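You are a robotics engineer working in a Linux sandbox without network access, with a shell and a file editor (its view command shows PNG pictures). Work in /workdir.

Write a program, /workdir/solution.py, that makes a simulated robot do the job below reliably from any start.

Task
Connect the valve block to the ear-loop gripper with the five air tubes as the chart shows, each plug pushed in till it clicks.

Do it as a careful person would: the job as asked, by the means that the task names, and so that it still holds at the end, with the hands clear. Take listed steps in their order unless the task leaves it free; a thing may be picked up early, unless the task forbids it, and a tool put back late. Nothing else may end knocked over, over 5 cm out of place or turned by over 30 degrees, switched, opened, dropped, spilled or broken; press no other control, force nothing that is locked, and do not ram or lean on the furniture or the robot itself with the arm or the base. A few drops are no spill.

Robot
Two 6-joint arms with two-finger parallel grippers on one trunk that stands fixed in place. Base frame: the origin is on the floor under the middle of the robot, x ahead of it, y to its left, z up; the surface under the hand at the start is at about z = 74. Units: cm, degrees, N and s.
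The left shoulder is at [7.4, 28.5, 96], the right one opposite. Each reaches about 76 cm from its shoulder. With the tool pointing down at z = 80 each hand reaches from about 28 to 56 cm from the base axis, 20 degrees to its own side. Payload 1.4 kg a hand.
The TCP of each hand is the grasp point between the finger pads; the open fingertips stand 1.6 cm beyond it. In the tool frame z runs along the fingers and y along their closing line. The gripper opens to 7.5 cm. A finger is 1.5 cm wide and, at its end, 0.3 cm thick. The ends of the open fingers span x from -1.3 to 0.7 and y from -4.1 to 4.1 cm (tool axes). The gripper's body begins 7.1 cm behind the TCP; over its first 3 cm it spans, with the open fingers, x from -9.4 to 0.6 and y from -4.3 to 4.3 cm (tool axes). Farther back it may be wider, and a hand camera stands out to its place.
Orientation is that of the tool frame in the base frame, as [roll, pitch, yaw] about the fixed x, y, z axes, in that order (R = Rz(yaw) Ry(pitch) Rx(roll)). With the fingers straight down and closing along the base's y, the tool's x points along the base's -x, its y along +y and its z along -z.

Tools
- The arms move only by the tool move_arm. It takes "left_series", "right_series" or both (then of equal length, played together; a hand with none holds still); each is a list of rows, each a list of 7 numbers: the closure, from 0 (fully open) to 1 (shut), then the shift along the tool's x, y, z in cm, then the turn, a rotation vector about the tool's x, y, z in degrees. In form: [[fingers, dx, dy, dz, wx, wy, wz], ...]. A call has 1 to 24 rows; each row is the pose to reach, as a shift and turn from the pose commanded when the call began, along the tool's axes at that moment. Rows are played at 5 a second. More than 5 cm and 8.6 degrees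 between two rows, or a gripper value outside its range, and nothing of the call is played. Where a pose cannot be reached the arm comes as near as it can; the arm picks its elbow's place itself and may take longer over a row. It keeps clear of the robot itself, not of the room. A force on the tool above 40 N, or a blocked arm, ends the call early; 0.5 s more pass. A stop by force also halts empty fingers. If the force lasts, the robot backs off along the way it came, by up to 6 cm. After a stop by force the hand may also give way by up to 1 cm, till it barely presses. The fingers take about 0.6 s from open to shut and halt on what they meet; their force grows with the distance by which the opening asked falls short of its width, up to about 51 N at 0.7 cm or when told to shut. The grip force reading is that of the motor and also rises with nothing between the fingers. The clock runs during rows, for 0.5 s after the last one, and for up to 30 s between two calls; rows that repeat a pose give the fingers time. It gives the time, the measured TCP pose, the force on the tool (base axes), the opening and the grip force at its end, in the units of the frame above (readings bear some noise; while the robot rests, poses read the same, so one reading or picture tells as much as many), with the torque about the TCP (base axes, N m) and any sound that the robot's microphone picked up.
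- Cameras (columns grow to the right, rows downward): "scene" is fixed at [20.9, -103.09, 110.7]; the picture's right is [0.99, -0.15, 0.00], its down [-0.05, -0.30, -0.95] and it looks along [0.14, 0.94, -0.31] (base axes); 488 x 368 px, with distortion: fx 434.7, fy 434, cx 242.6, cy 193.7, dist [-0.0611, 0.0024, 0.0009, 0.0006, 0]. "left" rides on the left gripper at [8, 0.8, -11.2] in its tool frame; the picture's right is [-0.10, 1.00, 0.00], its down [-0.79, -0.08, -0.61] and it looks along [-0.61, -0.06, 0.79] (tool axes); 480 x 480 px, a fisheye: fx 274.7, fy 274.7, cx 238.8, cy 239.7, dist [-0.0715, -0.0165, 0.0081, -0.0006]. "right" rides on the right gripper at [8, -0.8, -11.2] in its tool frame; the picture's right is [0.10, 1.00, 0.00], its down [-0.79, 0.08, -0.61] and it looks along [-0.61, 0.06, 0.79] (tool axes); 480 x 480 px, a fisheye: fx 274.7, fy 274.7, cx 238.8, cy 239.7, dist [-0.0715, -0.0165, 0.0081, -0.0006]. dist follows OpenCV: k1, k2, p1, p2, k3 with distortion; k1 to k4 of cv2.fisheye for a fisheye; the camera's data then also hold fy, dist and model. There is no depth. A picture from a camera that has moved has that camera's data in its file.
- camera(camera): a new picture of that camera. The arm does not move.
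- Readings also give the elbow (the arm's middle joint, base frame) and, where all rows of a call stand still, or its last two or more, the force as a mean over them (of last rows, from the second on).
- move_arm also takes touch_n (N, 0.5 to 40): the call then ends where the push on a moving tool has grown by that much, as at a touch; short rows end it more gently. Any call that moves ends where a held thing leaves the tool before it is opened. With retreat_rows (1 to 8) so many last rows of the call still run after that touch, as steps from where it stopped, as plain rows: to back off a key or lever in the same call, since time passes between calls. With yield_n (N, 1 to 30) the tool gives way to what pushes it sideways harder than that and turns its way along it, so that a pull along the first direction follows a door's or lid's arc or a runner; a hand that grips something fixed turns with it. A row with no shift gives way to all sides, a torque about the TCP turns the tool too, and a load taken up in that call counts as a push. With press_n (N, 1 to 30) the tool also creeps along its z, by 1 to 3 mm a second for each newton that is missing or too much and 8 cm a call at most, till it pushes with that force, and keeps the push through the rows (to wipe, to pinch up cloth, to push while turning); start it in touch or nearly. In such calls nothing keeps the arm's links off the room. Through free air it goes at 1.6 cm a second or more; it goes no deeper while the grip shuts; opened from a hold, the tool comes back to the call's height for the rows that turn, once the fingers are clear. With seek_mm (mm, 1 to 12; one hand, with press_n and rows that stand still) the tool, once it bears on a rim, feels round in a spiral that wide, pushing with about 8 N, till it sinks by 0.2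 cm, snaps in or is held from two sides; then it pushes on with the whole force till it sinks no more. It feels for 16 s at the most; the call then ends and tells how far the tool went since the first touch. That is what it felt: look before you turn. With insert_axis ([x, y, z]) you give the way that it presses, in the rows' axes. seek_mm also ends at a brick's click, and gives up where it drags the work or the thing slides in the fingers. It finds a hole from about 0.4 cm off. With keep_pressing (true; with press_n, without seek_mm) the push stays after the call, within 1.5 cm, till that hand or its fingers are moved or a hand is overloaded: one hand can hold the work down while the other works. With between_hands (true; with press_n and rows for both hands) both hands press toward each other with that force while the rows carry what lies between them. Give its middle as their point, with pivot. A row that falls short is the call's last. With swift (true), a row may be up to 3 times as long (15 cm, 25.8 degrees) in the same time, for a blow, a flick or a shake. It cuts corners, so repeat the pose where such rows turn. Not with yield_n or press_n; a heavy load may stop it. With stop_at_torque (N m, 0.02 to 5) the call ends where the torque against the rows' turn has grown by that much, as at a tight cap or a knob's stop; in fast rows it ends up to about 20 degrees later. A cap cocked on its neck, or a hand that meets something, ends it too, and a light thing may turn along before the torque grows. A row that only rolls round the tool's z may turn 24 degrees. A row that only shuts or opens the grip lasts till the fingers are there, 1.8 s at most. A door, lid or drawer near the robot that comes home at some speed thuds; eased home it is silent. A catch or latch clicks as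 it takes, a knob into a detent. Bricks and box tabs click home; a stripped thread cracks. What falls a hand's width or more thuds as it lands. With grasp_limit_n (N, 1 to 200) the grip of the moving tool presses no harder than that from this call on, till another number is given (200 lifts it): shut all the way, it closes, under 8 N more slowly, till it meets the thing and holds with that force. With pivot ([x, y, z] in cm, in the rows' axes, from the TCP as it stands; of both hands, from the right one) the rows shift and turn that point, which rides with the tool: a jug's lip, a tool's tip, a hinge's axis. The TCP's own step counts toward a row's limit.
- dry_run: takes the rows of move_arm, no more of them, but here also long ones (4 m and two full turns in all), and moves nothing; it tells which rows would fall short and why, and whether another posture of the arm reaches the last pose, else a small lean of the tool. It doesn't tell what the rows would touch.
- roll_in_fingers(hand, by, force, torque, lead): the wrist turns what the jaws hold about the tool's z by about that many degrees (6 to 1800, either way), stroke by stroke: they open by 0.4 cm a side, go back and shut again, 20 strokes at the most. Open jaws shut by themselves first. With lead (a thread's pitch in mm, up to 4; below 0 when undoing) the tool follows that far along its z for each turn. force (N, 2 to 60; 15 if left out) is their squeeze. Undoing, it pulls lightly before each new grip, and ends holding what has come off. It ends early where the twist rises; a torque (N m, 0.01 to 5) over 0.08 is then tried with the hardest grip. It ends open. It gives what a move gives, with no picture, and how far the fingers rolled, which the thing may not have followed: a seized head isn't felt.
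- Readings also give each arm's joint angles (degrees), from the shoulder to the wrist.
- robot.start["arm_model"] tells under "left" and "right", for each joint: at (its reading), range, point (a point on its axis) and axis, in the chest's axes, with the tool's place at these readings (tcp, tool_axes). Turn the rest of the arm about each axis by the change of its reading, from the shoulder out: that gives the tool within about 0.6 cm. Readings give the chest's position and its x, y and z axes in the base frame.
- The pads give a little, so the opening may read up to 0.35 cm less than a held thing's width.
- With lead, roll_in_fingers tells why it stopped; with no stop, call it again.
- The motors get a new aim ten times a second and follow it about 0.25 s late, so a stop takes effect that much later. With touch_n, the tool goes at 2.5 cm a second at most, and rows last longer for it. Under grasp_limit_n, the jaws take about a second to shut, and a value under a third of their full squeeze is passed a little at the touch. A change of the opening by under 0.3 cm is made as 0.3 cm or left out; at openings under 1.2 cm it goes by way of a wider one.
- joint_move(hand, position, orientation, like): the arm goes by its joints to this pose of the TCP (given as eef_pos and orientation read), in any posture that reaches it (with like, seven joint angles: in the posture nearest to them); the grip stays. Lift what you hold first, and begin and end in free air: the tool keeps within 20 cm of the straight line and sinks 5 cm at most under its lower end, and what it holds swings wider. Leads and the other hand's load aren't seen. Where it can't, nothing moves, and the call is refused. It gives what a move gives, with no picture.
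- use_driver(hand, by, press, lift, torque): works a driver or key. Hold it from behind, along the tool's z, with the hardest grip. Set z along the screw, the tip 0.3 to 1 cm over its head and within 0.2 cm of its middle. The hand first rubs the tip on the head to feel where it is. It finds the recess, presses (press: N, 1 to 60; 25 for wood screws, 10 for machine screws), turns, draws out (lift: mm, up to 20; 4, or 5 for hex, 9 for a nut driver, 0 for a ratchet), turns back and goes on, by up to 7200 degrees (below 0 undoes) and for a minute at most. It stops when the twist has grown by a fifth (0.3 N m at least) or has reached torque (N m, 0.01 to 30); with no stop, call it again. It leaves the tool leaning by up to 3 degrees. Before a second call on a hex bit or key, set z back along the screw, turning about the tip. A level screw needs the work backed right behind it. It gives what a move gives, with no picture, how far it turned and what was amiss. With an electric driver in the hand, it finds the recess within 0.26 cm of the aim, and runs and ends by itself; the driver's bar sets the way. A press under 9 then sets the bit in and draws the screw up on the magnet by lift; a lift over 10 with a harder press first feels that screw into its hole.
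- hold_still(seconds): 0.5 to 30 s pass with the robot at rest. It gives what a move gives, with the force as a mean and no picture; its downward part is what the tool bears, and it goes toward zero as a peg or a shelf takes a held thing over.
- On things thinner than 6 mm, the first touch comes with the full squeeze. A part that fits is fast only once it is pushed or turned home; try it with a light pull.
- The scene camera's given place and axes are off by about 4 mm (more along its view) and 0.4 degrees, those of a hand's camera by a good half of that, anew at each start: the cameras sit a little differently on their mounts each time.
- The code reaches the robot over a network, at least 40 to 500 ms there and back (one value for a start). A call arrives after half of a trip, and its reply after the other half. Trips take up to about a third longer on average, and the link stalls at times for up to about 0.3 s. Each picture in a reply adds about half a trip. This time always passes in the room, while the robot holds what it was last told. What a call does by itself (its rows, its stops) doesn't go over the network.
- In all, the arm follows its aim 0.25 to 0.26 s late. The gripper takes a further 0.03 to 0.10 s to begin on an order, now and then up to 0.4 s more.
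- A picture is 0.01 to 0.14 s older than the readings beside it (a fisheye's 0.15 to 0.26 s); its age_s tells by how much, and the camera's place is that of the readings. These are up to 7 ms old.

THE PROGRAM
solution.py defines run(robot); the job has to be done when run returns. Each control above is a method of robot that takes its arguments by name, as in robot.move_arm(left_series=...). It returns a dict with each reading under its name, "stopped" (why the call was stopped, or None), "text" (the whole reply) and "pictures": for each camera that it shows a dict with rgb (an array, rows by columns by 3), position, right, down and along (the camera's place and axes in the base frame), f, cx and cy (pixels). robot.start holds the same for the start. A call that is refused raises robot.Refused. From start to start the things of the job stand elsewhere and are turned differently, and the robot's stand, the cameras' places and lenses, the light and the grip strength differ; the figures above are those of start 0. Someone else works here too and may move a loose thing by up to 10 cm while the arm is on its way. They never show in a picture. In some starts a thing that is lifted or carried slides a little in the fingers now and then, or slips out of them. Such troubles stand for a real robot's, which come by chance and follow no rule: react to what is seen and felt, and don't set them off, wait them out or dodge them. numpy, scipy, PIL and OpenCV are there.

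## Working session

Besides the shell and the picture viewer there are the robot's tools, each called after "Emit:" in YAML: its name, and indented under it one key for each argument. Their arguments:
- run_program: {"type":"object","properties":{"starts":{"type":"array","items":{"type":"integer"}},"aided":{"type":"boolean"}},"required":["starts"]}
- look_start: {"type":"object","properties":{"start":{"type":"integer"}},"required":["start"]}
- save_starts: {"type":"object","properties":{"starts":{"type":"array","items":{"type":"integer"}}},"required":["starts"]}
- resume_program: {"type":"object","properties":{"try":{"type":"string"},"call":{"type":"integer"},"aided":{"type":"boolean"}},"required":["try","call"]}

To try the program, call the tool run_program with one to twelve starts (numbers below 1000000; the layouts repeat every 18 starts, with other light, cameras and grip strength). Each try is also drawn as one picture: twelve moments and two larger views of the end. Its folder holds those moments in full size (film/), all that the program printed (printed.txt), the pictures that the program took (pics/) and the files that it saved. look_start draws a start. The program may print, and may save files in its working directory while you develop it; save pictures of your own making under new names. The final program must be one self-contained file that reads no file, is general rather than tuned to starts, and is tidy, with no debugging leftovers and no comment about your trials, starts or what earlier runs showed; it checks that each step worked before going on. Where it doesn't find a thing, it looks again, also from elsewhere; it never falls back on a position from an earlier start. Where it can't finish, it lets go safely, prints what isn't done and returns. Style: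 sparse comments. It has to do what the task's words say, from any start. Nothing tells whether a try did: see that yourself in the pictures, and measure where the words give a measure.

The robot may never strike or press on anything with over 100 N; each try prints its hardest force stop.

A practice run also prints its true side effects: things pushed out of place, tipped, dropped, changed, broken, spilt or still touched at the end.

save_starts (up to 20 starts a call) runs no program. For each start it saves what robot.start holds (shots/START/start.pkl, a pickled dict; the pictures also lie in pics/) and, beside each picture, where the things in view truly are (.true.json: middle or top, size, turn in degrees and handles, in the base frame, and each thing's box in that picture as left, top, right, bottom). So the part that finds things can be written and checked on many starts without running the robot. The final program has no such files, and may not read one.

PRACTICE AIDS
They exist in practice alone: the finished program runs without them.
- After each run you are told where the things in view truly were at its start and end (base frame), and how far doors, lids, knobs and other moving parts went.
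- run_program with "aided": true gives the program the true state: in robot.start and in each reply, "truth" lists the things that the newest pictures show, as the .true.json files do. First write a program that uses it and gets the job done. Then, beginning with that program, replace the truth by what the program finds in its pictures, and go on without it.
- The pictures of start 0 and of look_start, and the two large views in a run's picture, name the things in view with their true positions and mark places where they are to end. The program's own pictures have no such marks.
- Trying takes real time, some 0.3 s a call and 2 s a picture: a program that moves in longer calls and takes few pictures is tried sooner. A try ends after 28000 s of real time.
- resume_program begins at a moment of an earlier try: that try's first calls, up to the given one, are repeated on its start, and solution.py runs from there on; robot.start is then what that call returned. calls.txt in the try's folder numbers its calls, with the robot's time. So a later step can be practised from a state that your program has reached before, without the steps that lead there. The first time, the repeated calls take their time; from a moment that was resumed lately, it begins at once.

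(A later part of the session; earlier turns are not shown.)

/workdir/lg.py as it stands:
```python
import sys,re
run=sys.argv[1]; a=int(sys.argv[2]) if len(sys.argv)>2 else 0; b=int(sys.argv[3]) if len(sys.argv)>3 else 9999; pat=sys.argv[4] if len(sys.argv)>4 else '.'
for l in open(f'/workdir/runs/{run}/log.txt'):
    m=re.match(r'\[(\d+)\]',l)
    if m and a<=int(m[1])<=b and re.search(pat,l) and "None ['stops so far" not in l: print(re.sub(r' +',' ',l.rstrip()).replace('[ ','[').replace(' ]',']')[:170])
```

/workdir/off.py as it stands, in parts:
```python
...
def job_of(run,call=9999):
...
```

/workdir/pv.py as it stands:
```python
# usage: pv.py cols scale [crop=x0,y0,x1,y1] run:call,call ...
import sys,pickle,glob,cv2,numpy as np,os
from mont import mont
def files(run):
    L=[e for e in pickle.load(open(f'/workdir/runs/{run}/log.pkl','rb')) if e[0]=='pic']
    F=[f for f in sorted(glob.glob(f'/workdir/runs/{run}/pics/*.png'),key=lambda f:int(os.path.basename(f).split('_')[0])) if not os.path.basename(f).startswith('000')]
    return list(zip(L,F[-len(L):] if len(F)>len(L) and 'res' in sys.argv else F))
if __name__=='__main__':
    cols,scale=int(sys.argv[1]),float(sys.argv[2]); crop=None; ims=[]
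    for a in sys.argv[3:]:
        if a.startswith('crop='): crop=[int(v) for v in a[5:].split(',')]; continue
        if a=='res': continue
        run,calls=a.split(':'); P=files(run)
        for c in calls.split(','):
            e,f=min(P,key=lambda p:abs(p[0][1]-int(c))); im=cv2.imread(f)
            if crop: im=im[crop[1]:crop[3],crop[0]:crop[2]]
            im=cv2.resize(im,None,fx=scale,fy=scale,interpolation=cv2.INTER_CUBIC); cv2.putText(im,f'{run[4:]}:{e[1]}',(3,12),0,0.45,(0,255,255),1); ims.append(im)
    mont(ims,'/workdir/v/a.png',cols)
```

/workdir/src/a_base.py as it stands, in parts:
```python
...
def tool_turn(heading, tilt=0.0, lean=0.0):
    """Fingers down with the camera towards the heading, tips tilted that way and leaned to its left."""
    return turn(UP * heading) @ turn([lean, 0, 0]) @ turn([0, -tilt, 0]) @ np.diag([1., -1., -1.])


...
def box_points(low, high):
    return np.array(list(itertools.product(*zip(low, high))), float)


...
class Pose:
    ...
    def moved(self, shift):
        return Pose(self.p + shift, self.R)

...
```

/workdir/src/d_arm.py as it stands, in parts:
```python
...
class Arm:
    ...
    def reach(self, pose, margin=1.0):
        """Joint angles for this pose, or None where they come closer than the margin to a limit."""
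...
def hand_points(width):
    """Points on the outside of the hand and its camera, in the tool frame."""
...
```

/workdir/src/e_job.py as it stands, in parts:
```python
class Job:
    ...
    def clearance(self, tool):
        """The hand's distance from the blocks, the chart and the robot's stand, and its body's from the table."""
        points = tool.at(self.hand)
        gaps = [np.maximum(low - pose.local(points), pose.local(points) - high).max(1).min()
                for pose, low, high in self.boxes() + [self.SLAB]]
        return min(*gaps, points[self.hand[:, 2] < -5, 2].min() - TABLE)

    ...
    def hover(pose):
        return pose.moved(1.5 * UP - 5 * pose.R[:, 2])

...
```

```bash
cd /workdir && cut -c1-200 src/c_block.py; cat src/dbg.py; cat build.py ed.py res.py off.py
```

```text
class Block:
    """A row of five ports, found by its brass rings and its lettering.

    Its frame: origin in the middle port, x away from the robot, y to the left.
    """

    STEP = 0.08
    ACROSS = np.array([0., -1., 0.])
    ROWS = {"ring": np.array([-1., 0., 0.]), "top": np.array([-1., 0., 0.]), "front": -UP}

    def __init__(self, kind):
        self.kind, self.pose = kind, None
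        sheet = cv2.imdecode(np.frombuffer(base64.b64decode(LETTERING[kind]), np.uint8), 0).astype(np.float32)
        x, y = np.abs(plane(np.zeros(3), self.ROWS["ring"], self.ACROSS, 1.12, 1.12, self.STEP)[..., :2]).T
        ring = np.float32(np.exp(-((np.maximum(y, 0.5 * y + 0.866 * x) - 0.69) / 0.17) ** 2)).T
        width = sheet.shape[1] // 5 if kind == "gripper" else 27
        self.marks = []
        for k, name in enumerate(PORTS[kind]):
            port, columns = self.port(name), slice(k * width, (k + 1) * width)
            self.marks += [("ring", port, ring), ("top", port + [-1.95, 0, 0], sheet[:23, columns]),
                           ("front", port + [-FRONT, 0, -1.1], sheet[23:46, columns])]
        for k in range(3):
            self.marks.append(("front", np.array([-FRONT, PITCH * (1 - k), -2.85]), sheet[46:, 51 * k:51 * k + 51]))

    def port(self, name):
        return np.array([0, PITCH * (2 - PORTS[self.kind].index(name)), 0])

    def port_of(self, colour):
        return self.port(CHART[colour][self.kind == "gripper"])

    def order(self):
        """From the inner port outwards, so that no tube comes to lie across a port that is still empty."""
        return sorted(COLOURS, key=lambda colour: self.port_of(colour)[1], reverse=self.kind == "gripper")

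    def boxes(self, margin=0.0):
        """The body, the plugs on it, what is mounted behind it and the chart."""
        spans = [([-FRONT, -10.7, -4], [1.8, 10.7, 0]), ([-0.9, -9.3, 0], [0.9, 9.3, 3.5]),
                 ([-0.5, -13.2, -4], [8, 13.2, -3]), ([1.8, -10.7, -4], [8, 10.7, 4]), ([10.5, -14, -4], [36, 14, 22])]
        return [(self.pose, np.array(low) - margin, np.array(high) + margin) for low, high in spans]

    def search(self, view):
        """Look for the lettering of the top face all over the back of the table."""
        best, step = (3.5, None), 2 * self.STEP
        for yaw in range(-24, 25, 3):
            R = turn(UP * yaw)
            grid = plane(np.array([50, view.camera.p[1], BLOCK_TOP]), R @ self.ROWS["top"], R @ self.ACROSS, 16, 30, step)
            images = {"ring": view.sample(view.brass, grid), "top": view.sample(view.grey, grid)}
            votes = 0
            for face, centre, pattern in self.marks:
                if face in images:
                    small = cv2.GaussianBlur(pattern, (0, 0), 1.0)[::2, ::2]
                    match = cv2.dilate(cv2.matchTemplate(images[face], small, cv2.TM_CCOEFF_NORMED), np.ones((3, 5)))
                    shift = (np.array(small.shape[::-1]) - 1) / 2 + centre[1::-1] / step
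                    votes += cv2.warpAffine(np.maximum(match, 0) ** 2, np.c_[np.eye(2), shift], grid.shape[1::-1])
            if votes.max() > best[0]:
                best = votes.max(), Pose(grid[np.unravel_index(votes.argmax(), votes.shape)], R)
        return best[1] and self.locate(view, best[1], 8)

    def locate(self, view, guess, needed=5):
        """The block's pose in this picture, refined from a guess; None where too little of it shows."""
        x = np.zeros(6)

        def pose(x):
            return Pose(guess.p + x[:3], turn(x[3:]) @ guess.R)

        def errors(x):
            return np.r_[(view.project(pose(x).at(points)) - pixels).ravel(), x[:3] / 6, x[3:] / 12]

        for reach, tolerance in ((1.2, 3), (0.64, 1), (0.32, 0.5), (0.24, 0.4)):
            points, pixels = self._match(view, pose(x), reach)
            if len(points) < needed:
                return None
            x = least_squares(errors, x, loss="cauchy", f_scale=tolerance).x
        good = np.hypot(*errors(x)[:-6].reshape(-1, 2).T) < 0.8
        self.quality = (good.sum(), len(good))  #D
        return pose(x) if good.sum() >= needed and np.ptp(points[good, 1]) > 8 else None

    def is_empty(self, view, colour):
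        """Whether the port for this tube is seen to be empty: its whole brass ring shows."""
        pose = self.locate(view, self.pose) or self.pose
        grid = pose.at(plane(self.port_of(colour), self.ROWS["ring"], self.ACROSS, 1.5, 1.5, self.STEP))
        return cv2.matchTemplate(view.sample(view.brass, grid), self.marks[0][2], cv2.TM_CCOEFF_NORMED).max() > 0.72

    def rise(self, view, pose, colour):
        """How far the plug in this port stands above its seat, by the edge between its body and its bright nut."""
        port, step = pose.at(self.port_of(colour)), 0.04
        towards = unit((view.camera.p - port) * [1, 1, 0])
        grid = plane(port + 0.7 * towards + UP * (BODY + 0.5), UP, np.cross(UP, towards), 0.9, 0.36, step)
        white = np.median(view.sample(view.rgb.min(2), grid), 1)
        edge = np.convolve(white, np.repeat([1, -1], 5), "valid").argmax() + 4
        return grid[edge:edge + 2, 0, 2].mean() - port[2] - BODY

    def _match(self, view, pose, reach):
        points, pixels = [], []
        for face, centre, pattern in self.marks:
            pixel = view.project(pose.at(centre))
            if np.hypot(*(pixel - view.c)) > 255 or pixel.min() < 8 or pixel.max() > 2 * view.c.min() - 8:
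                continue
            halves = (np.array(pattern.shape) - 1) / 2 * self.STEP + reach
            grid = pose.at(plane(centre, self.ROWS[face], self.ACROSS, *halves, self.STEP))
            match = cv2.matchTemplate(view.sample(view.brass if face == "ring" else view.grey, grid), pattern,
                                      cv2.TM_CCOEFF_NORMED)
            j, i = np.unravel_index(match.argmax(), match.shape)
            if match[j, i] > (0.4 if face == "ring" else 0.55) and 0 < min(i, j) and max(i, j) < len(match) - 1:
                row, column = (k + (a - c) / (2 * (a - 2 * b + c) - 1e-9) - (len(match) - 1) / 2
                               for k, (a, b, c) in ((j, match[j - 1:j + 2, i]), (i, match[j, i - 1:i + 2])))
                points.append(centre)
                pixels.append(view.project(pose.at(centre + self.STEP * (row * self.ROWS[face] + column * self.ACROSS))))
        return np.array(points), np.array(pixels)
import pickle, time, builtins
np.set_printoptions(precision=2, suppress=True, linewidth=200)
class Debug:
    rounds=40; watch=None; front=0; pick_tilt=0; tilts=[]
    def __init__(s): s.calls=0; s.things=[]; s.t=0; s.log=[]; s.lines=[]; s.job=None; s.t0=time.time(); s.pic=None
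    def begin(s,job): s.job=job
    def say(s,*a):
        s.lines.append(f"[{s.calls}] "+" ".join(str(x) for x in a))
        if str(a[0]).startswith(("Trying","Stopped","SUM")): builtins.print(f"[{s.calls}]",*a)
    def picture(s,arm,reply):
        s.calls+=1; s.things=reply.get('truth') or s.things
        s.log.append(('pic',s.calls,arm.side,arm.q.copy(),arm.offset.copy(),arm.width,(arm.mount.p.copy(),arm.mount.R),arm.finger_shift,reply.get('truth')))
    def move(s,reply):
        s.calls+=1; s.t=reply['t']; s.last=reply
        extra=[l for l in reply['text'].splitlines() if not l.startswith(('left','right','chest','t:','stops so far'))]
        if extra or reply['stopped']: s.say('   !!',reply['stopped'],extra)
        s.log.append(('move',s.calls,reply['text']))
    def lag(s,arm,q):
        s.log.append(('lag',s.calls,arm.side,q,arm.q.copy(),arm.aim.copy()))
        e=arm.tool().p-arm.tool(q).p
        if np.linalg.norm(e)>0.8: s.say('   miss',arm.side,e,arm.aim-arm.q)
    def truth(s,colour,p):
        T=[t for t in s.things if t['name']==colour+' plug']
        if not T: return ''
        t=min(T,key=lambda t:np.linalg.norm(np.array(t['centre'])-p)); return f"true {t['centre']} {t['yaw']} {t['tilt']}"
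    def survey(s,loose): s.say('survey',' '.join(f"{p.colour[:3]}({p.p[0]:.0f} {p.p[1]:.0f} {p.heading:.0f})" for p in sorted(loose,key=lambda p:(p.colour,-p.p[1]))))
    def plug(s,arm,plug,near):
        s.say('   see',[(p.p[:2].round(2).tolist(),int(p.heading),round(float(p.score),2),(np.array([AXIS,[0,1,0]])@(p.view.tool.local(p.p)-HELD)).round(2).tolist()) for p in near],s.truth(plug.colour,plug.p))
    def port(s,port,view,point):
        tip=port.frame.local(view.tool.at(point))-port.place
        sh=view.front_shift(port.colour,view.tool.at(HELD),view.tool.R@AXIS,view.tool.R[:,1])
        s.say('   tip',tip,'held',sh,round(float(s.front),2),'w',port.arm.width,'m',int(port.arm.block.quality[0]),s.truth(port.colour,view.tool.p))
    def task(s,job,arm,plug,colour):
        s.pick_tilt=s.tilts.pop(0) if s.tilts else 0
        s.say(f'== {colour} {arm.side} at',plug and plug.p[:2],plug and plug.heading,s.pick_tilt or '',f't={s.t} real={time.time()-s.t0:.0f}'); s.state(job); s.flush()
    def state(s,job):
        d={'seated':set(job.seated),'arms':[{k:v for k,v in a.__dict__.items() if k in('offset','shift','touch','sag','closure','aim','finger_shift','misfits','zero','limits','points','axes')}|{'home':(a.home.p,a.home.R),'mount':(a.mount.p,a.mount.R),'block':a.block.pose and (a.block.pose.p,a.block.pose.R)} for a in job.arms]}
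        s.log.append(('state',s.calls,pickle.dumps(d)))
    def flush(s):
        open('log.txt','w').write('\n'.join(s.lines)+'\n'); pickle.dump(s.log,open('log.pkl','wb'))
    def end(s,job):
        s.say(f'SUM seated {len(job.seated)} t={s.t} real={time.time()-s.t0:.0f}'); s.flush()
DBG=Debug(); print=DBG.say
import sys,pickle,base64,textwrap,numpy as np,cv2
M=pickle.load(open('/workdir/blk2.pkl','rb')); L='# The blocks\' lettering (top labels, front labels, title) as small grey PNG pictures.\nLETTERING = {\n'
for k in ('valve','gripper'):
    P,T=M[k][:2]
    def norm(t): lo,hi=np.percentile(t,[1,99]); return np.round(np.clip((t-lo)/(hi-lo),0,1)*7).astype(np.uint8)*36
    rows=[np.hstack([norm(t) for t in ts]) for ts in (T[1:15:3],T[2:15:3],T[15:])]
    w=max(r.shape[1] for r in rows); S=np.vstack([np.pad(r,((0,0),(0,w-r.shape[1])),mode='edge') for r in rows])
    import io; from PIL import Image
    im=Image.fromarray(S//36,'P'); im.putpalette([v*36 for v in range(8) for _ in range(3)]); f=io.BytesIO(); im.save(f,'PNG',optimize=True,bits=4)
    b=base64.b64encode(f.getvalue()).decode()
    L+=f'    "{k}":\n'+'\n'.join(f'        "{l}"' for l in textwrap.wrap(b,108))+',\n'
L+='}\n'
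parts=[open(f'/workdir/src/{n}.py').read() for n in ('a_base','b_view','c_block','d_arm','e_job')]
final='final' in sys.argv
src='\n\n'.join(parts[:1]+([] if final else [open('/workdir/src/dbg.py').read()])+parts[1:]+[L])
if final: src=''.join(l for l in src.splitlines(True) if not l.rstrip().endswith('#D'))
for a in sys.argv[1:]:
    if a.endswith('.py'): src+='\n\n'+open(a).read()
open('/workdir/solution.py','w').write(src); print(len(src),len(L))
def sub(path,old,new,count=1):
    s=open(path).read(); assert s.count(old)>=1,(path,old[:60]); assert count!=1 or s.count(old)==1,('multi',old[:60]); open(path,'w').write(s.replace(old,new))
def between(path,a,b,new):
    s=open(path).read(); i=s.index(a); j=s.index(b,i+len(a)) if b else len(s); open(path,'w').write(s[:i]+new+s[j:])
A,B,C,D,E_=[f'/workdir/src/{n}.py' for n in ('a_base','b_view','c_block','d_arm','e_job')]
# usage: res.py RUN CALL [extra.py]  -> solution.py that restores the job's state of that call
import sys,pickle,base64,subprocess
run,call=sys.argv[1],int(sys.argv[2])
L=pickle.load(open(f'/workdir/runs/{run}/log.pkl','rb'))
S=[e for e in L if e[0]=='state' and e[1]<=call][-1]; print('state of call',S[1])
qs={}
for e in L:
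    if e[0]=='move' and e[1]<=call: txt=e[2]
code=f'''
def restore(robot):
    d=pickle.loads(base64.b64decode({base64.b64encode(S[2])!r}))
    job=Job.__new__(Job); job.link=Link(robot); job.arms=[]
    for side,kind,s in zip(("left","right"),("valve","gripper"),d["arms"]):
        a=Arm.__new__(Arm); a.link,a.side,a.block,a.sign=job.link,side,Block(kind),1 if side=="left" else -1
        for k,v in s.items():
            if k not in ("home","mount","block"): setattr(a,k,v)
        a.home,a.mount,a.block.pose=Pose(*s["home"]),Pose(*s["mount"]),Pose(*s["block"]); a.sightings=[]; a.misfits=s.get("misfits",[0.0])
        r={{}}
        for l in {txt!r}.splitlines():
            if l.startswith(side+"_") and ": " in l:
                k,v=l.split(": ",1)
                try: r[k]=eval(v)
                except Exception: pass
        a.note(r); job.arms.append(a)
    arms=job.arms
    job.reset(); job.arms=arms; job.seated=d["seated"]; DBG.calls={call}
    job.prepare=lambda:None
    return job
def run(robot):
    job=restore(robot); DBG.begin(job)
    try: body(job)
    except Trouble as t: print("Stopped:",t)
    finally: DBG.end(job)
def body(job): job.work()
'''
open('/workdir/_res.py','w').write(code)
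subprocess.run(['python3','/workdir/build.py','_res.py']+sys.argv[3:],cwd='/workdir')
import pickle,json,glob,os,cv2,numpy as np
from solution import *
from builtins import print
from pv import files
def job_of(run,call=9999):
    s=int(run.split('start')[1])
    class R: start=pickle.load(open(f'/workdir/shots/{s%18}/start.pkl','rb'))
    J=Job(R); L=pickle.load(open(f'/workdir/runs/{run}/log.pkl','rb'))
    S=[e for e in L if e[0]=='state']; S=([e for e in S if e[1]<=call] or S[:1])[-1]; d=pickle.loads(S[2]); J.seated=d['seated']
    for a,s in zip(J.arms,d['arms']):
        for k,v in s.items():
            if k not in ('home','mount','block'): setattr(a,k,v)
        a.home,a.mount,a.block.pose=Pose(*s['home']),Pose(*s['mount']),Pose(*s['block'])
    return J
def view_of(J,e,f):
    arm=J.arms[e[2]=='right']; arm.q,arm.offset,arm.width=e[3],e[4],e[5]; arm.mount=Pose(*e[6]); arm.finger_shift=e[7]
    d=json.load(open(f[:-3]+'json')); d['rgb']=cv2.imread(f)[...,::-1]
    return arm,arm.view(d)
def get(run,call):
    J=job_of(run,call); e,f=min(files(run),key=lambda p:abs(p[0][1]-call)); return (J,)+view_of(J,e,f)+(e[8],)
```

View /workdir/v/a.png

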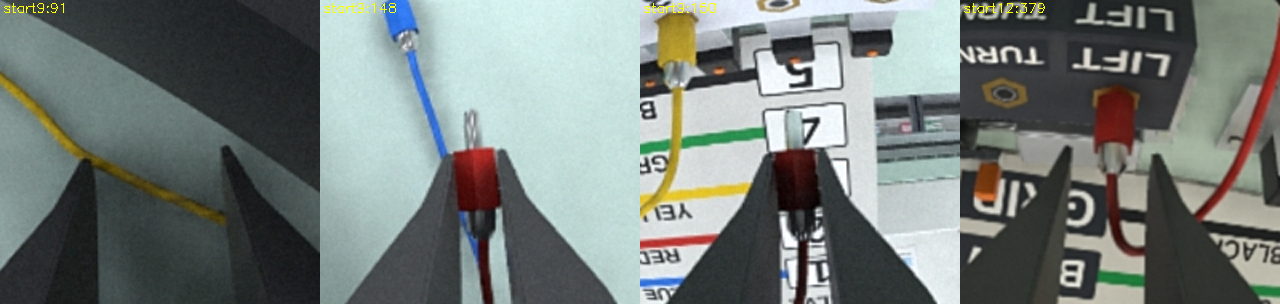

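```bash
cd /workdir && python3 lg.py 019_start12 0 2000 '==|drag|Trying|survey|lay' | cut -c1-260 | tail -90; ls runs/019_start12 runs/019_start12/film
```

```text
[520] survey gre(34 -24 260)
[523] survey gre(34 -24 260)
[523] == yellow right at None None t=626.1 real=1528
[523] drag yellow [23.67 0.17] -165 [9. -5.] left (15, 18, 0)
[541] survey gre(37 -3 288)
[544] survey gre(37 -3 286)
[547] survey gre(37 -3 286)
[550] survey gre(37 -3 286)
[553] survey gre(37 -3 286)
[553] == yellow right at None None t=659.3 real=1655
[553] drag yellow [28.61 1.99] -175 [5. -5.] left (-30, 0, 0)
[570] survey gre(39 -9 292)
[573] survey gre(39 -9 294)
[576] survey gre(39 -9 294)
[579] survey gre(39 -9 294)
[582] survey gre(39 -9 294)
[582] == yellow right at None None t=687.9 real=1748
[582] drag yellow [29.03 2.15] -180 [5. -5.] left (0, 0, 0)
[599] survey bla(40 -9 266) gre(40 -11 288)
[602] survey bla(40 -9 266) gre(40 -11 284)
[605] survey bla(40 -9 266) gre(40 -11 284)
[608] survey bla(40 -9 266) gre(40 -11 284)
[611] survey bla(40 -9 266) gre(40 -11 284)
[611] == yellow right at None None t=716.5 real=1825
[611] drag yellow [29.41 2.05] -180 [5. -5.] left (0, 0, 0)
[628] survey gre(40 -18 278)
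[631] survey gre(40 -18 278)
[634] survey gre(40 -18 278)
[637] survey gre(39 -3 320) gre(40 -18 278)
[640] survey gre(39 -3 320) gre(40 -18 278)
[640] == yellow right at None None t=744.7 real=1911
[640] drag yellow [30.58 -1.58] -179 [5. -5.] right (-45, -18, 0)
[657] survey
[660] survey
[663] survey gre(40 -21 270)
[666] survey gre(40 -21 270)
[669] survey gre(40 -21 270)
[669] == yellow right at None None t=773.2 real=1985
[669] drag yellow [30.68 -3.49] 173 [5. -5.] right (-45, -18, 0)
[686] survey
[689] survey
[692] survey
[695] survey
[698] survey
[698] == yellow right at None None t=801.8 real=2052
[698] drag yellow [29.51 -0.35] -169 [5. -5.] right (-15, 0, 0)
[715] survey
[718] survey
[721] survey gre(40 -24 266)
[724] survey gre(40 -24 266)
[727] survey gre(40 -24 266)
[727] == yellow right at None None t=830.4 real=2113
[727] drag yellow [28.18 0.6] -179 [5.45 -5.] left (195, 0, 0)
[744] survey gre(40 -26 264)
[744] == green right at [39.84 -25.78] 264.0 t=855.0 real=2154
[744] Trying again: no hand gets at the green plug for the gripper block
[746] survey gre(40 -26 264)
[746] == green right at [39.84 -25.78] 264.0 t=855.0 real=2157
[746] Trying again: no hand gets at the green plug for the gripper block
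[748] survey gre(40 -26 264)
[748] == green right at [39.84 -25.79] 264.0 t=855.0 real=2159
[748] Trying again: no hand gets at the green plug for the gripper block
[750] survey gre(40 -26 264)
[750] == green right at [39.84 -25.77] 264.0 t=855.0 real=2161
[750] Trying again: no hand gets at the green plug for the gripper block
[752] survey gre(40 -26 264)
[752] == green right at [39.84 -25.77] 264.0 t=855.0 real=2164
[752] Trying again: no hand gets at the green plug for the gripper block
[754] survey gre(40 -26 266)
[754] == green right at [39.91 -25.73] 266.0 t=855.0 real=2166
[754] Trying again: no hand gets at the green plug for the gripper block
[756] survey gre(40 -26 264)
[756] == green right at [39.83 -25.76] 264.0 t=855.0 real=2169
[756] Trying again: no hand gets at the green plug for the gripper block
[758] survey gre(40 -26 264)
[758] == green right at [39.84 -25.77] 264.0 t=855.0 real=2171
[758] Trying again: no hand gets at the green plug for the gripper block
[760] survey gre(40 -26 264)
[760] == green right at [39.84 -25.77] 264.0 t=855.0 real=2174
[760] Trying again: no hand gets at the green plug for the gripper block
[762] survey gre(40 -26 264)
[762] == green right at [39.83 -25.76] 264.0 t=855.0 real=2176
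[762] Trying again: no hand gets at the green plug for the gripper block
[772] survey gre(40 -26 264)
[775] survey gre(40 -26 264)
[778] survey gre(40 -26 266)
[781] survey gre(40 -26 270)
[784] survey gre(40 -26 270)
[784] == yellow right at None None t=882.4 real=2199
[784] drag yellow [29.36 0.74] -174 [5. -5.] left (0, 0, 0)
runs/019_start12:
calls.txt
film
film.png
log.pkl
log.txt
pics
printed.txt
solution.py

runs/019_start12/film:
00_0s.png
01_42s.png
02_76s.png
03_112s.png
04_160s.png
05_225s.png
06_311s.png
07_430s.png
08_593s.png
09_694s.png
10_813s.png
11_901s.png
```

```bash
cd /workdir && python3 lg.py 019_start12 0 520 '==|drag|Trying|survey|lay' | cut -c1-230 | head -70
```

```text
[17] survey bla(23 15 118) bla(37 -40 280) blu(24 24 88) blu(23 -33 270) gre(32 30 92) gre(37 -27 276) red(28 34 92) red(31 -23 274) yel(20 31 86) yel(17 -27 268)
[17] == black left at [22.73 14.63] 118.0 t=10.1 real=17
[19] drag blue [23.61 8.41] 83 [5.09 -0.65] left (0, 0, 0)
[34] survey bla(28 16 84) bla(37 -40 278) blu(24 23 106) blu(23 -34 270) gre(32 30 92) gre(37 -27 276) red(28 34 92) red(31 -23 276) yel(20 31 86) yel(17 -27 268)
[34] == black left at [27.77 15.54] 84.0 t=30.7 real=53
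[36] drag black [28.78 1.11] 95 [6.77 0.54] left (0, 0, 0)
[52] survey bla(28 14 122) bla(37 -40 282) blu(24 23 98) blu(23 -34 270) gre(32 30 92) gre(36 -27 276) red(28 34 92) red(31 -23 278) yel(20 30 86) yel(17 -27 268)
[52] == black left at [27.7 13.89] 122.0 t=52.8 real=89
[54] drag blue [27.02 8.34] 88 [-5.06 0.17] left (15, 18, 0)
[69] survey bla(28 14 120) bla(36 -40 282) blu(23 23 84) blu(23 -33 264) gre(32 30 92) gre(36 -27 276) red(28 34 92) red(30 -23 278) yel(20 31 86) yel(17 -27 268)
[69] == black left at [27.88 13.86] 120.0 t=72.5 real=115
[71] drag black [31.08 9.] 132 [-3.79 -3.46] left (0, 18, 0)
[88] survey bla(24 11 120) bla(37 -42 288) blu(23 24 84) blu(23 -33 264) gre(32 30 92) gre(36 -27 276) red(28 34 98) red(30 -23 274) yel(20 31 86) yel(17 -27 268)
[88] == black left at [24.33 11.15] 120.0 t=94.3 real=151
[98] lay [25.5 17.46 75.83] True
[105] survey bla(25 18 92) bla(36 -38 280) blu(23 24 90) blu(23 -33 264) gre(32 30 94) gre(36 -27 276) red(28 34 98) red(30 -23 274) yel(20 31 86) yel(17 -27 268)
[105] == black left at [25.17 18.38] 92.0 t=115.5 real=189
[129] survey bla(35 -42 256) blu(23 24 96) blu(23 -33 264) gre(32 30 92) gre(36 -27 276) red(28 34 98) red(30 -23 274) yel(20 31 86) yel(17 -27 268)
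[129] == green left at [32.04 29.77] 92.0 t=147.4 real=258
[155] survey bla(34 -42 254) blu(23 24 96) blu(23 -33 266) gre(36 -33 296) red(28 34 104) red(30 -23 272) yel(20 30 86) yel(17 -27 268)
[155] == yellow left at [19.82 30.46] 86.0 t=181.9 real=337
[157] drag blue [23.39 18.42] 97 [5.05 0.65] left (0, 18, 0)
[172] survey bla(34 -42 254) blu(28 24 94) blu(23 -33 266) gre(36 -33 296) red(28 34 104) red(30 -23 272) yel(20 30 86) yel(17 -27 266)
[172] == yellow left at [19.87 30.47] 86.0 t=201.9 real=362
[174] drag blue [28.06 20.39] 94 [4.79 0.32] left (0, 18, 0)
[189] survey bla(34 -42 254) blu(32 25 88) blu(23 -31 266) gre(36 -33 294) red(28 34 104) red(30 -23 272) yel(20 30 86) yel(17 -27 266)
[189] == yellow left at [19.76 30.46] 86.0 t=222.0 real=388
[197] lay [24.31 29.04 76.17] True
[204] survey bla(34 -42 254) blu(32 25 88) blu(23 -31 266) gre(36 -33 294) red(28 34 100) red(30 -23 272) yel(24 30 96) yel(17 -25 284)
[204] == yellow left at [24.34 30.09] 96.0 t=242.3 real=418
[233] survey bla(34 -42 254) blu(32 25 88) blu(23 -32 266) gre(36 -33 294) red(28 34 100) red(30 -23 274) yel(16 -25 242)
[233] == red left at [28.04 34.05] 100.0 t=281.5 real=518
[235] drag blue [31.85 16.24] 87 [5.71 -0.32] left (-15, 35.0, 0)
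[250] survey bla(34 -42 254) blu(39 24 76) blu(26 -31 266) gre(36 -33 296) red(28 34 106) red(30 -23 272) yel(16 -25 242)
[250] == red left at [28.13 33.82] 106.0 t=302.4 real=561
[276] survey bla(34 -42 254) blu(39 24 76) blu(26 -31 266) gre(36 -33 294) red(29 -23 276) yel(16 -25 240)
[276] == blue left at [39.18 24.03] 76.0 t=336.0 real=632
[286] lay [34.5 28.04 75.83] True
[293] survey bla(34 -42 254) blu(35 29 94) blu(26 -27 262) gre(36 -33 294) red(28 -23 270) yel(16 -25 244)
[293] == blue left at [34.66 28.57] 94.0 t=358.0 real=666
[317] survey bla(35 -42 254) blu(25 -25 246) gre(36 -33 296) red(28 -22 262) yel(16 -25 244)
[317] == red right at [27.89 -22.13] 262.0 t=390.2 real=769
[319] drag blue [30.54 -4.11] 78 [-7.37 1.5] right (180, 18, 0)
[335] survey bla(35 -42 252) blu(25 -23 280) gre(33 -20 296) red(28 -22 268)
[335] == red right at [28.29 -21.96] 268.0 t=411.7 real=836
[403] survey bla(35 -42 252) blu(25 -24 278) gre(34 -21 246)
[403] == blue right at [25.27 -23.53] 278.0 t=494.4 real=1167
[427] survey bla(35 -43 252) gre(33 -21 248)
[427] == black right at [34.68 -42.54] 252.0 t=526.5 real=1263
[451] survey gre(33 -21 248)
[454] survey gre(34 -21 246)
[457] survey gre(34 -21 246)
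[460] survey gre(34 -21 246)
[463] survey gre(34 -21 246)
[463] == yellow right at None None t=566.6 real=1348
[463] drag yellow [20.45 -4.84] -153 [9. -5.] right (0, 18, 0)
[481] survey gre(34 -22 252)
[484] survey gre(34 -22 252)
[487] survey gre(34 -22 252)
[490] survey gre(34 -22 252)
[493] survey gre(34 -22 252)
[493] == yellow right at None None t=595.7 real=1435
[493] drag yellow [23.77 -0.72] -165 [9. -5.] right (30, 18, 0)
[511] survey gre(34 -24 260)
[514] survey gre(34 -24 260)
[517] survey gre(34 -24 260)
[520] survey gre(34 -24 260)
```

View /workdir/runs/019_start12/film.png

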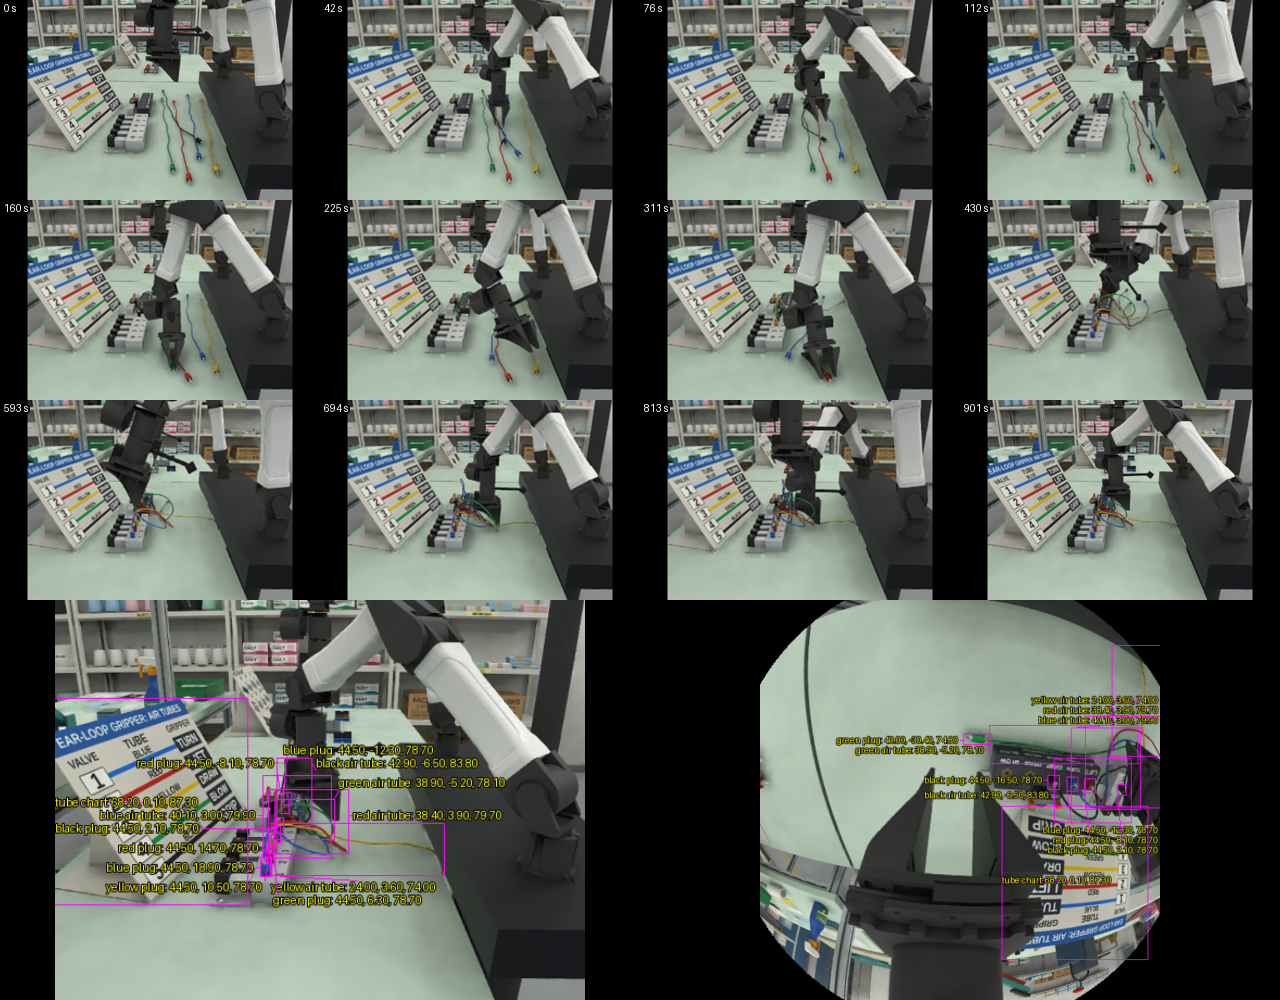

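```bash
cd /workdir && python3 build.py && cat > t21.py <<'EOF'
from off import *
import itertools
J=job_of('019_start12',744)
print([a.block.pose.p for a in J.arms]); print(J.arms[0].limits)
H=hand_points(1.0); J.hand=H
def pose(p,heading,tilt,lean=0):
    R=tool_turn(heading,tilt,lean)
    tips=box_points([-1.0,0,1.6],[0.7,0,1.6])@R.T
    return Pose(p-tips[tips[:,2].argmin()],R)
for name,p in (('stand',[15,-27,74.6]),('stand',[15.5,-10,74.6]),('stand',[16,0,74.6]),('stand',[15,-38,74.6]),('stand',[16.5,-27,74.6]),('stand',[18,-27,74.6]),('block',[40,-26,75]),('block',[39.2,-20,75]),('block',[39.2,-8,75]),('block',[38.5,-12,75])):
    p=np.array(p,float); ok=[]
    for arm in J.arms[1:]:
        for h,t in itertools.product((180,155,205,130,230,90,270,60,300),(0,18,-18,35,-35,-42)):
            P=pose(p,h,t); ps=(P,J.hover(P),P.moved([7 if name=='stand' else -7,0,0]))
            c=min(J.clearance(q) for q in ps)
            if c>0.3 and all(arm.reach(q,3) is not None for q in ps): ok.append((h,t,round(float(c),1)))
    print(name,p,ok)
EOF
python3 t21.py
```

```text
80744 6434
[array([44.84,  9.85, 78.  ]), array([ 44.85, -16.35,  78.  ])]
[[-148.  173.]
 [ -88.  118.]
 [   2.  175.]
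 [ -88.   88.]
 [   2.  178.]
 [-118.  118.]]
stand [ 15.  -27.   74.6] []
stand [ 15.5 -10.   74.6] []
stand [16.   0.  74.6] []
stand [ 15.  -38.   74.6] []
stand [ 16.5 -27.   74.6] [(180, 35, 0.6)]
stand [ 18.  -27.   74.6] [(180, 18, 0.6), (180, 35, 1.5), (155, 35, 0.7), (205, 35, 0.7)]
block [ 40. -26.  75.] []
block [ 39.2 -20.   75. ] [(130, -35, 0.5), (130, -42, 0.6), (230, -35, 0.4), (230, -42, 0.6), (90, 0, 0.4), (90, -18, 0.4), (270, 0, 0.4), (270, -18, 0.4), (300, 18, 0.4), (300, 35, 0.8)]
block [39.2 -8.  75. ] [(130, -42, 0.5), (230, -42, 0.4), (300, 18, 0.3), (300, 35, 0.7)]
block [ 38.5 -12.   75. ] [(180, 0, 0.3), (130, -35, 0.7), (130, -42, 0.7), (230, -35, 0.7), (230, -42, 0.7), (90, 18, 0.5), (270, 0, 1.0), (270, 18, 0.5), (270, -18, 0.8), (270, -35, 0.7), (270, -42, 0.5), (300, 0, 0.4), (300, 18, 0.9), (300, -18, 0.8), (300, 35, 1.4)]
```

```bash
cd /workdir && cat > t21.py <<'EOF'
from off import *
import itertools
J=job_of('019_start12',744)
H=hand_points(1.0); J.hand=H
def pose(p,heading,tilt,lean=0):
    R=tool_turn(heading,tilt,lean)
    tips=box_points([-1.0,0,1.6],[0.7,0,1.6])@R.T
    return Pose(p-tips[tips[:,2].argmin()],R)
for name,p in (('stand',[15.5,-27,74.6]),('stand',[16.5,-10,74.6]),('stand',[16.5,0,74.6]),('stand',[16.5,-38,74.6]),('stand',[16.5,-27,74.6]),('block',[40.4,-22,75]),('block',[40,-22,75]),('block',[40,-12,75]),('block',[39.2,-20,75]),('block',[39.2,-8,75])):
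    p=np.array(p,float); ok=[]
    for arm in J.arms[1:]:
        for h,t,l in itertools.product((180,150,210,120,240,90,270,60,300),(0,18,-18,35,-35),(0,20,-20)):
            P=pose(p,h,t,l); ps=(P,J.hover(P),P.moved([4.5 if name=='stand' else -4.5,0,0]))
            c=min(J.clearance(q) for q in ps)
            if c>0.1 and all(arm.reach(q,3) is not None for q in ps): ok.append((h,t,l,round(float(c),1)))
    print(name,p,sorted(ok,key=lambda o:-o[3])[:8])
EOF
python3 t21.py
```

```text
stand [ 15.5 -27.   74.6] []
stand [ 16.5 -10.   74.6] [(180, 35, 0, 0.6), (180, 35, 20, 0.2), (180, 35, -20, 0.2), (150, 35, 20, 0.2), (210, 35, -20, 0.2)]
stand [16.5  0.  74.6] [(180, 35, 0, 0.6), (180, 35, -20, 0.2), (150, 35, 20, 0.2), (210, 35, -20, 0.2)]
stand [ 16.5 -38.   74.6] [(180, 35, 0, 0.6), (180, 35, 20, 0.2), (180, 35, -20, 0.2), (150, 35, 20, 0.2), (210, 35, -20, 0.2)]
stand [ 16.5 -27.   74.6] [(180, 35, 0, 0.6), (180, 35, 20, 0.2), (180, 35, -20, 0.2), (150, 35, 20, 0.2), (210, 35, -20, 0.2)]
block [ 40.4 -22.   75. ] [(90, -18, -20, 0.4), (270, 0, 20, 0.4), (270, -18, 20, 0.4), (90, 0, -20, 0.3), (270, -35, 20, 0.3), (90, 18, -20, 0.2)]
block [ 40. -22.  75.] [(90, -18, -20, 0.8), (270, 0, 20, 0.8), (270, -18, 20, 0.8), (90, 0, -20, 0.7), (270, -35, 20, 0.7), (120, -35, -20, 0.5), (90, 18, -20, 0.5), (300, 35, 20, 0.5)]
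block [ 40. -12.  75.] [(270, 0, 20, 0.6), (270, -18, 20, 0.6), (270, -35, 20, 0.5), (90, 18, -20, 0.4), (120, -35, -20, 0.3), (240, -35, 20, 0.3), (270, 18, 20, 0.3), (300, -18, 20, 0.3)]
block [ 39.2 -20.   75. ] [(90, 0, -20, 1.5), (270, 0, 20, 1.5), (270, -18, 20, 1.5), (270, -35, 20, 1.4), (90, 18, -20, 1.3), (120, -35, -20, 1.2), (240, -35, 20, 1.2), (300, -18, 20, 1.2)]
block [39.2 -8.  75. ] [(270, 0, 20, 1.4), (270, -18, 20, 1.4), (270, -35, 20, 1.2), (270, 18, 20, 1.1), (300, 35, 20, 1.1), (240, -35, 20, 1.0), (300, 18, 20, 0.8), (300, -18, 20, 0.8)]
```

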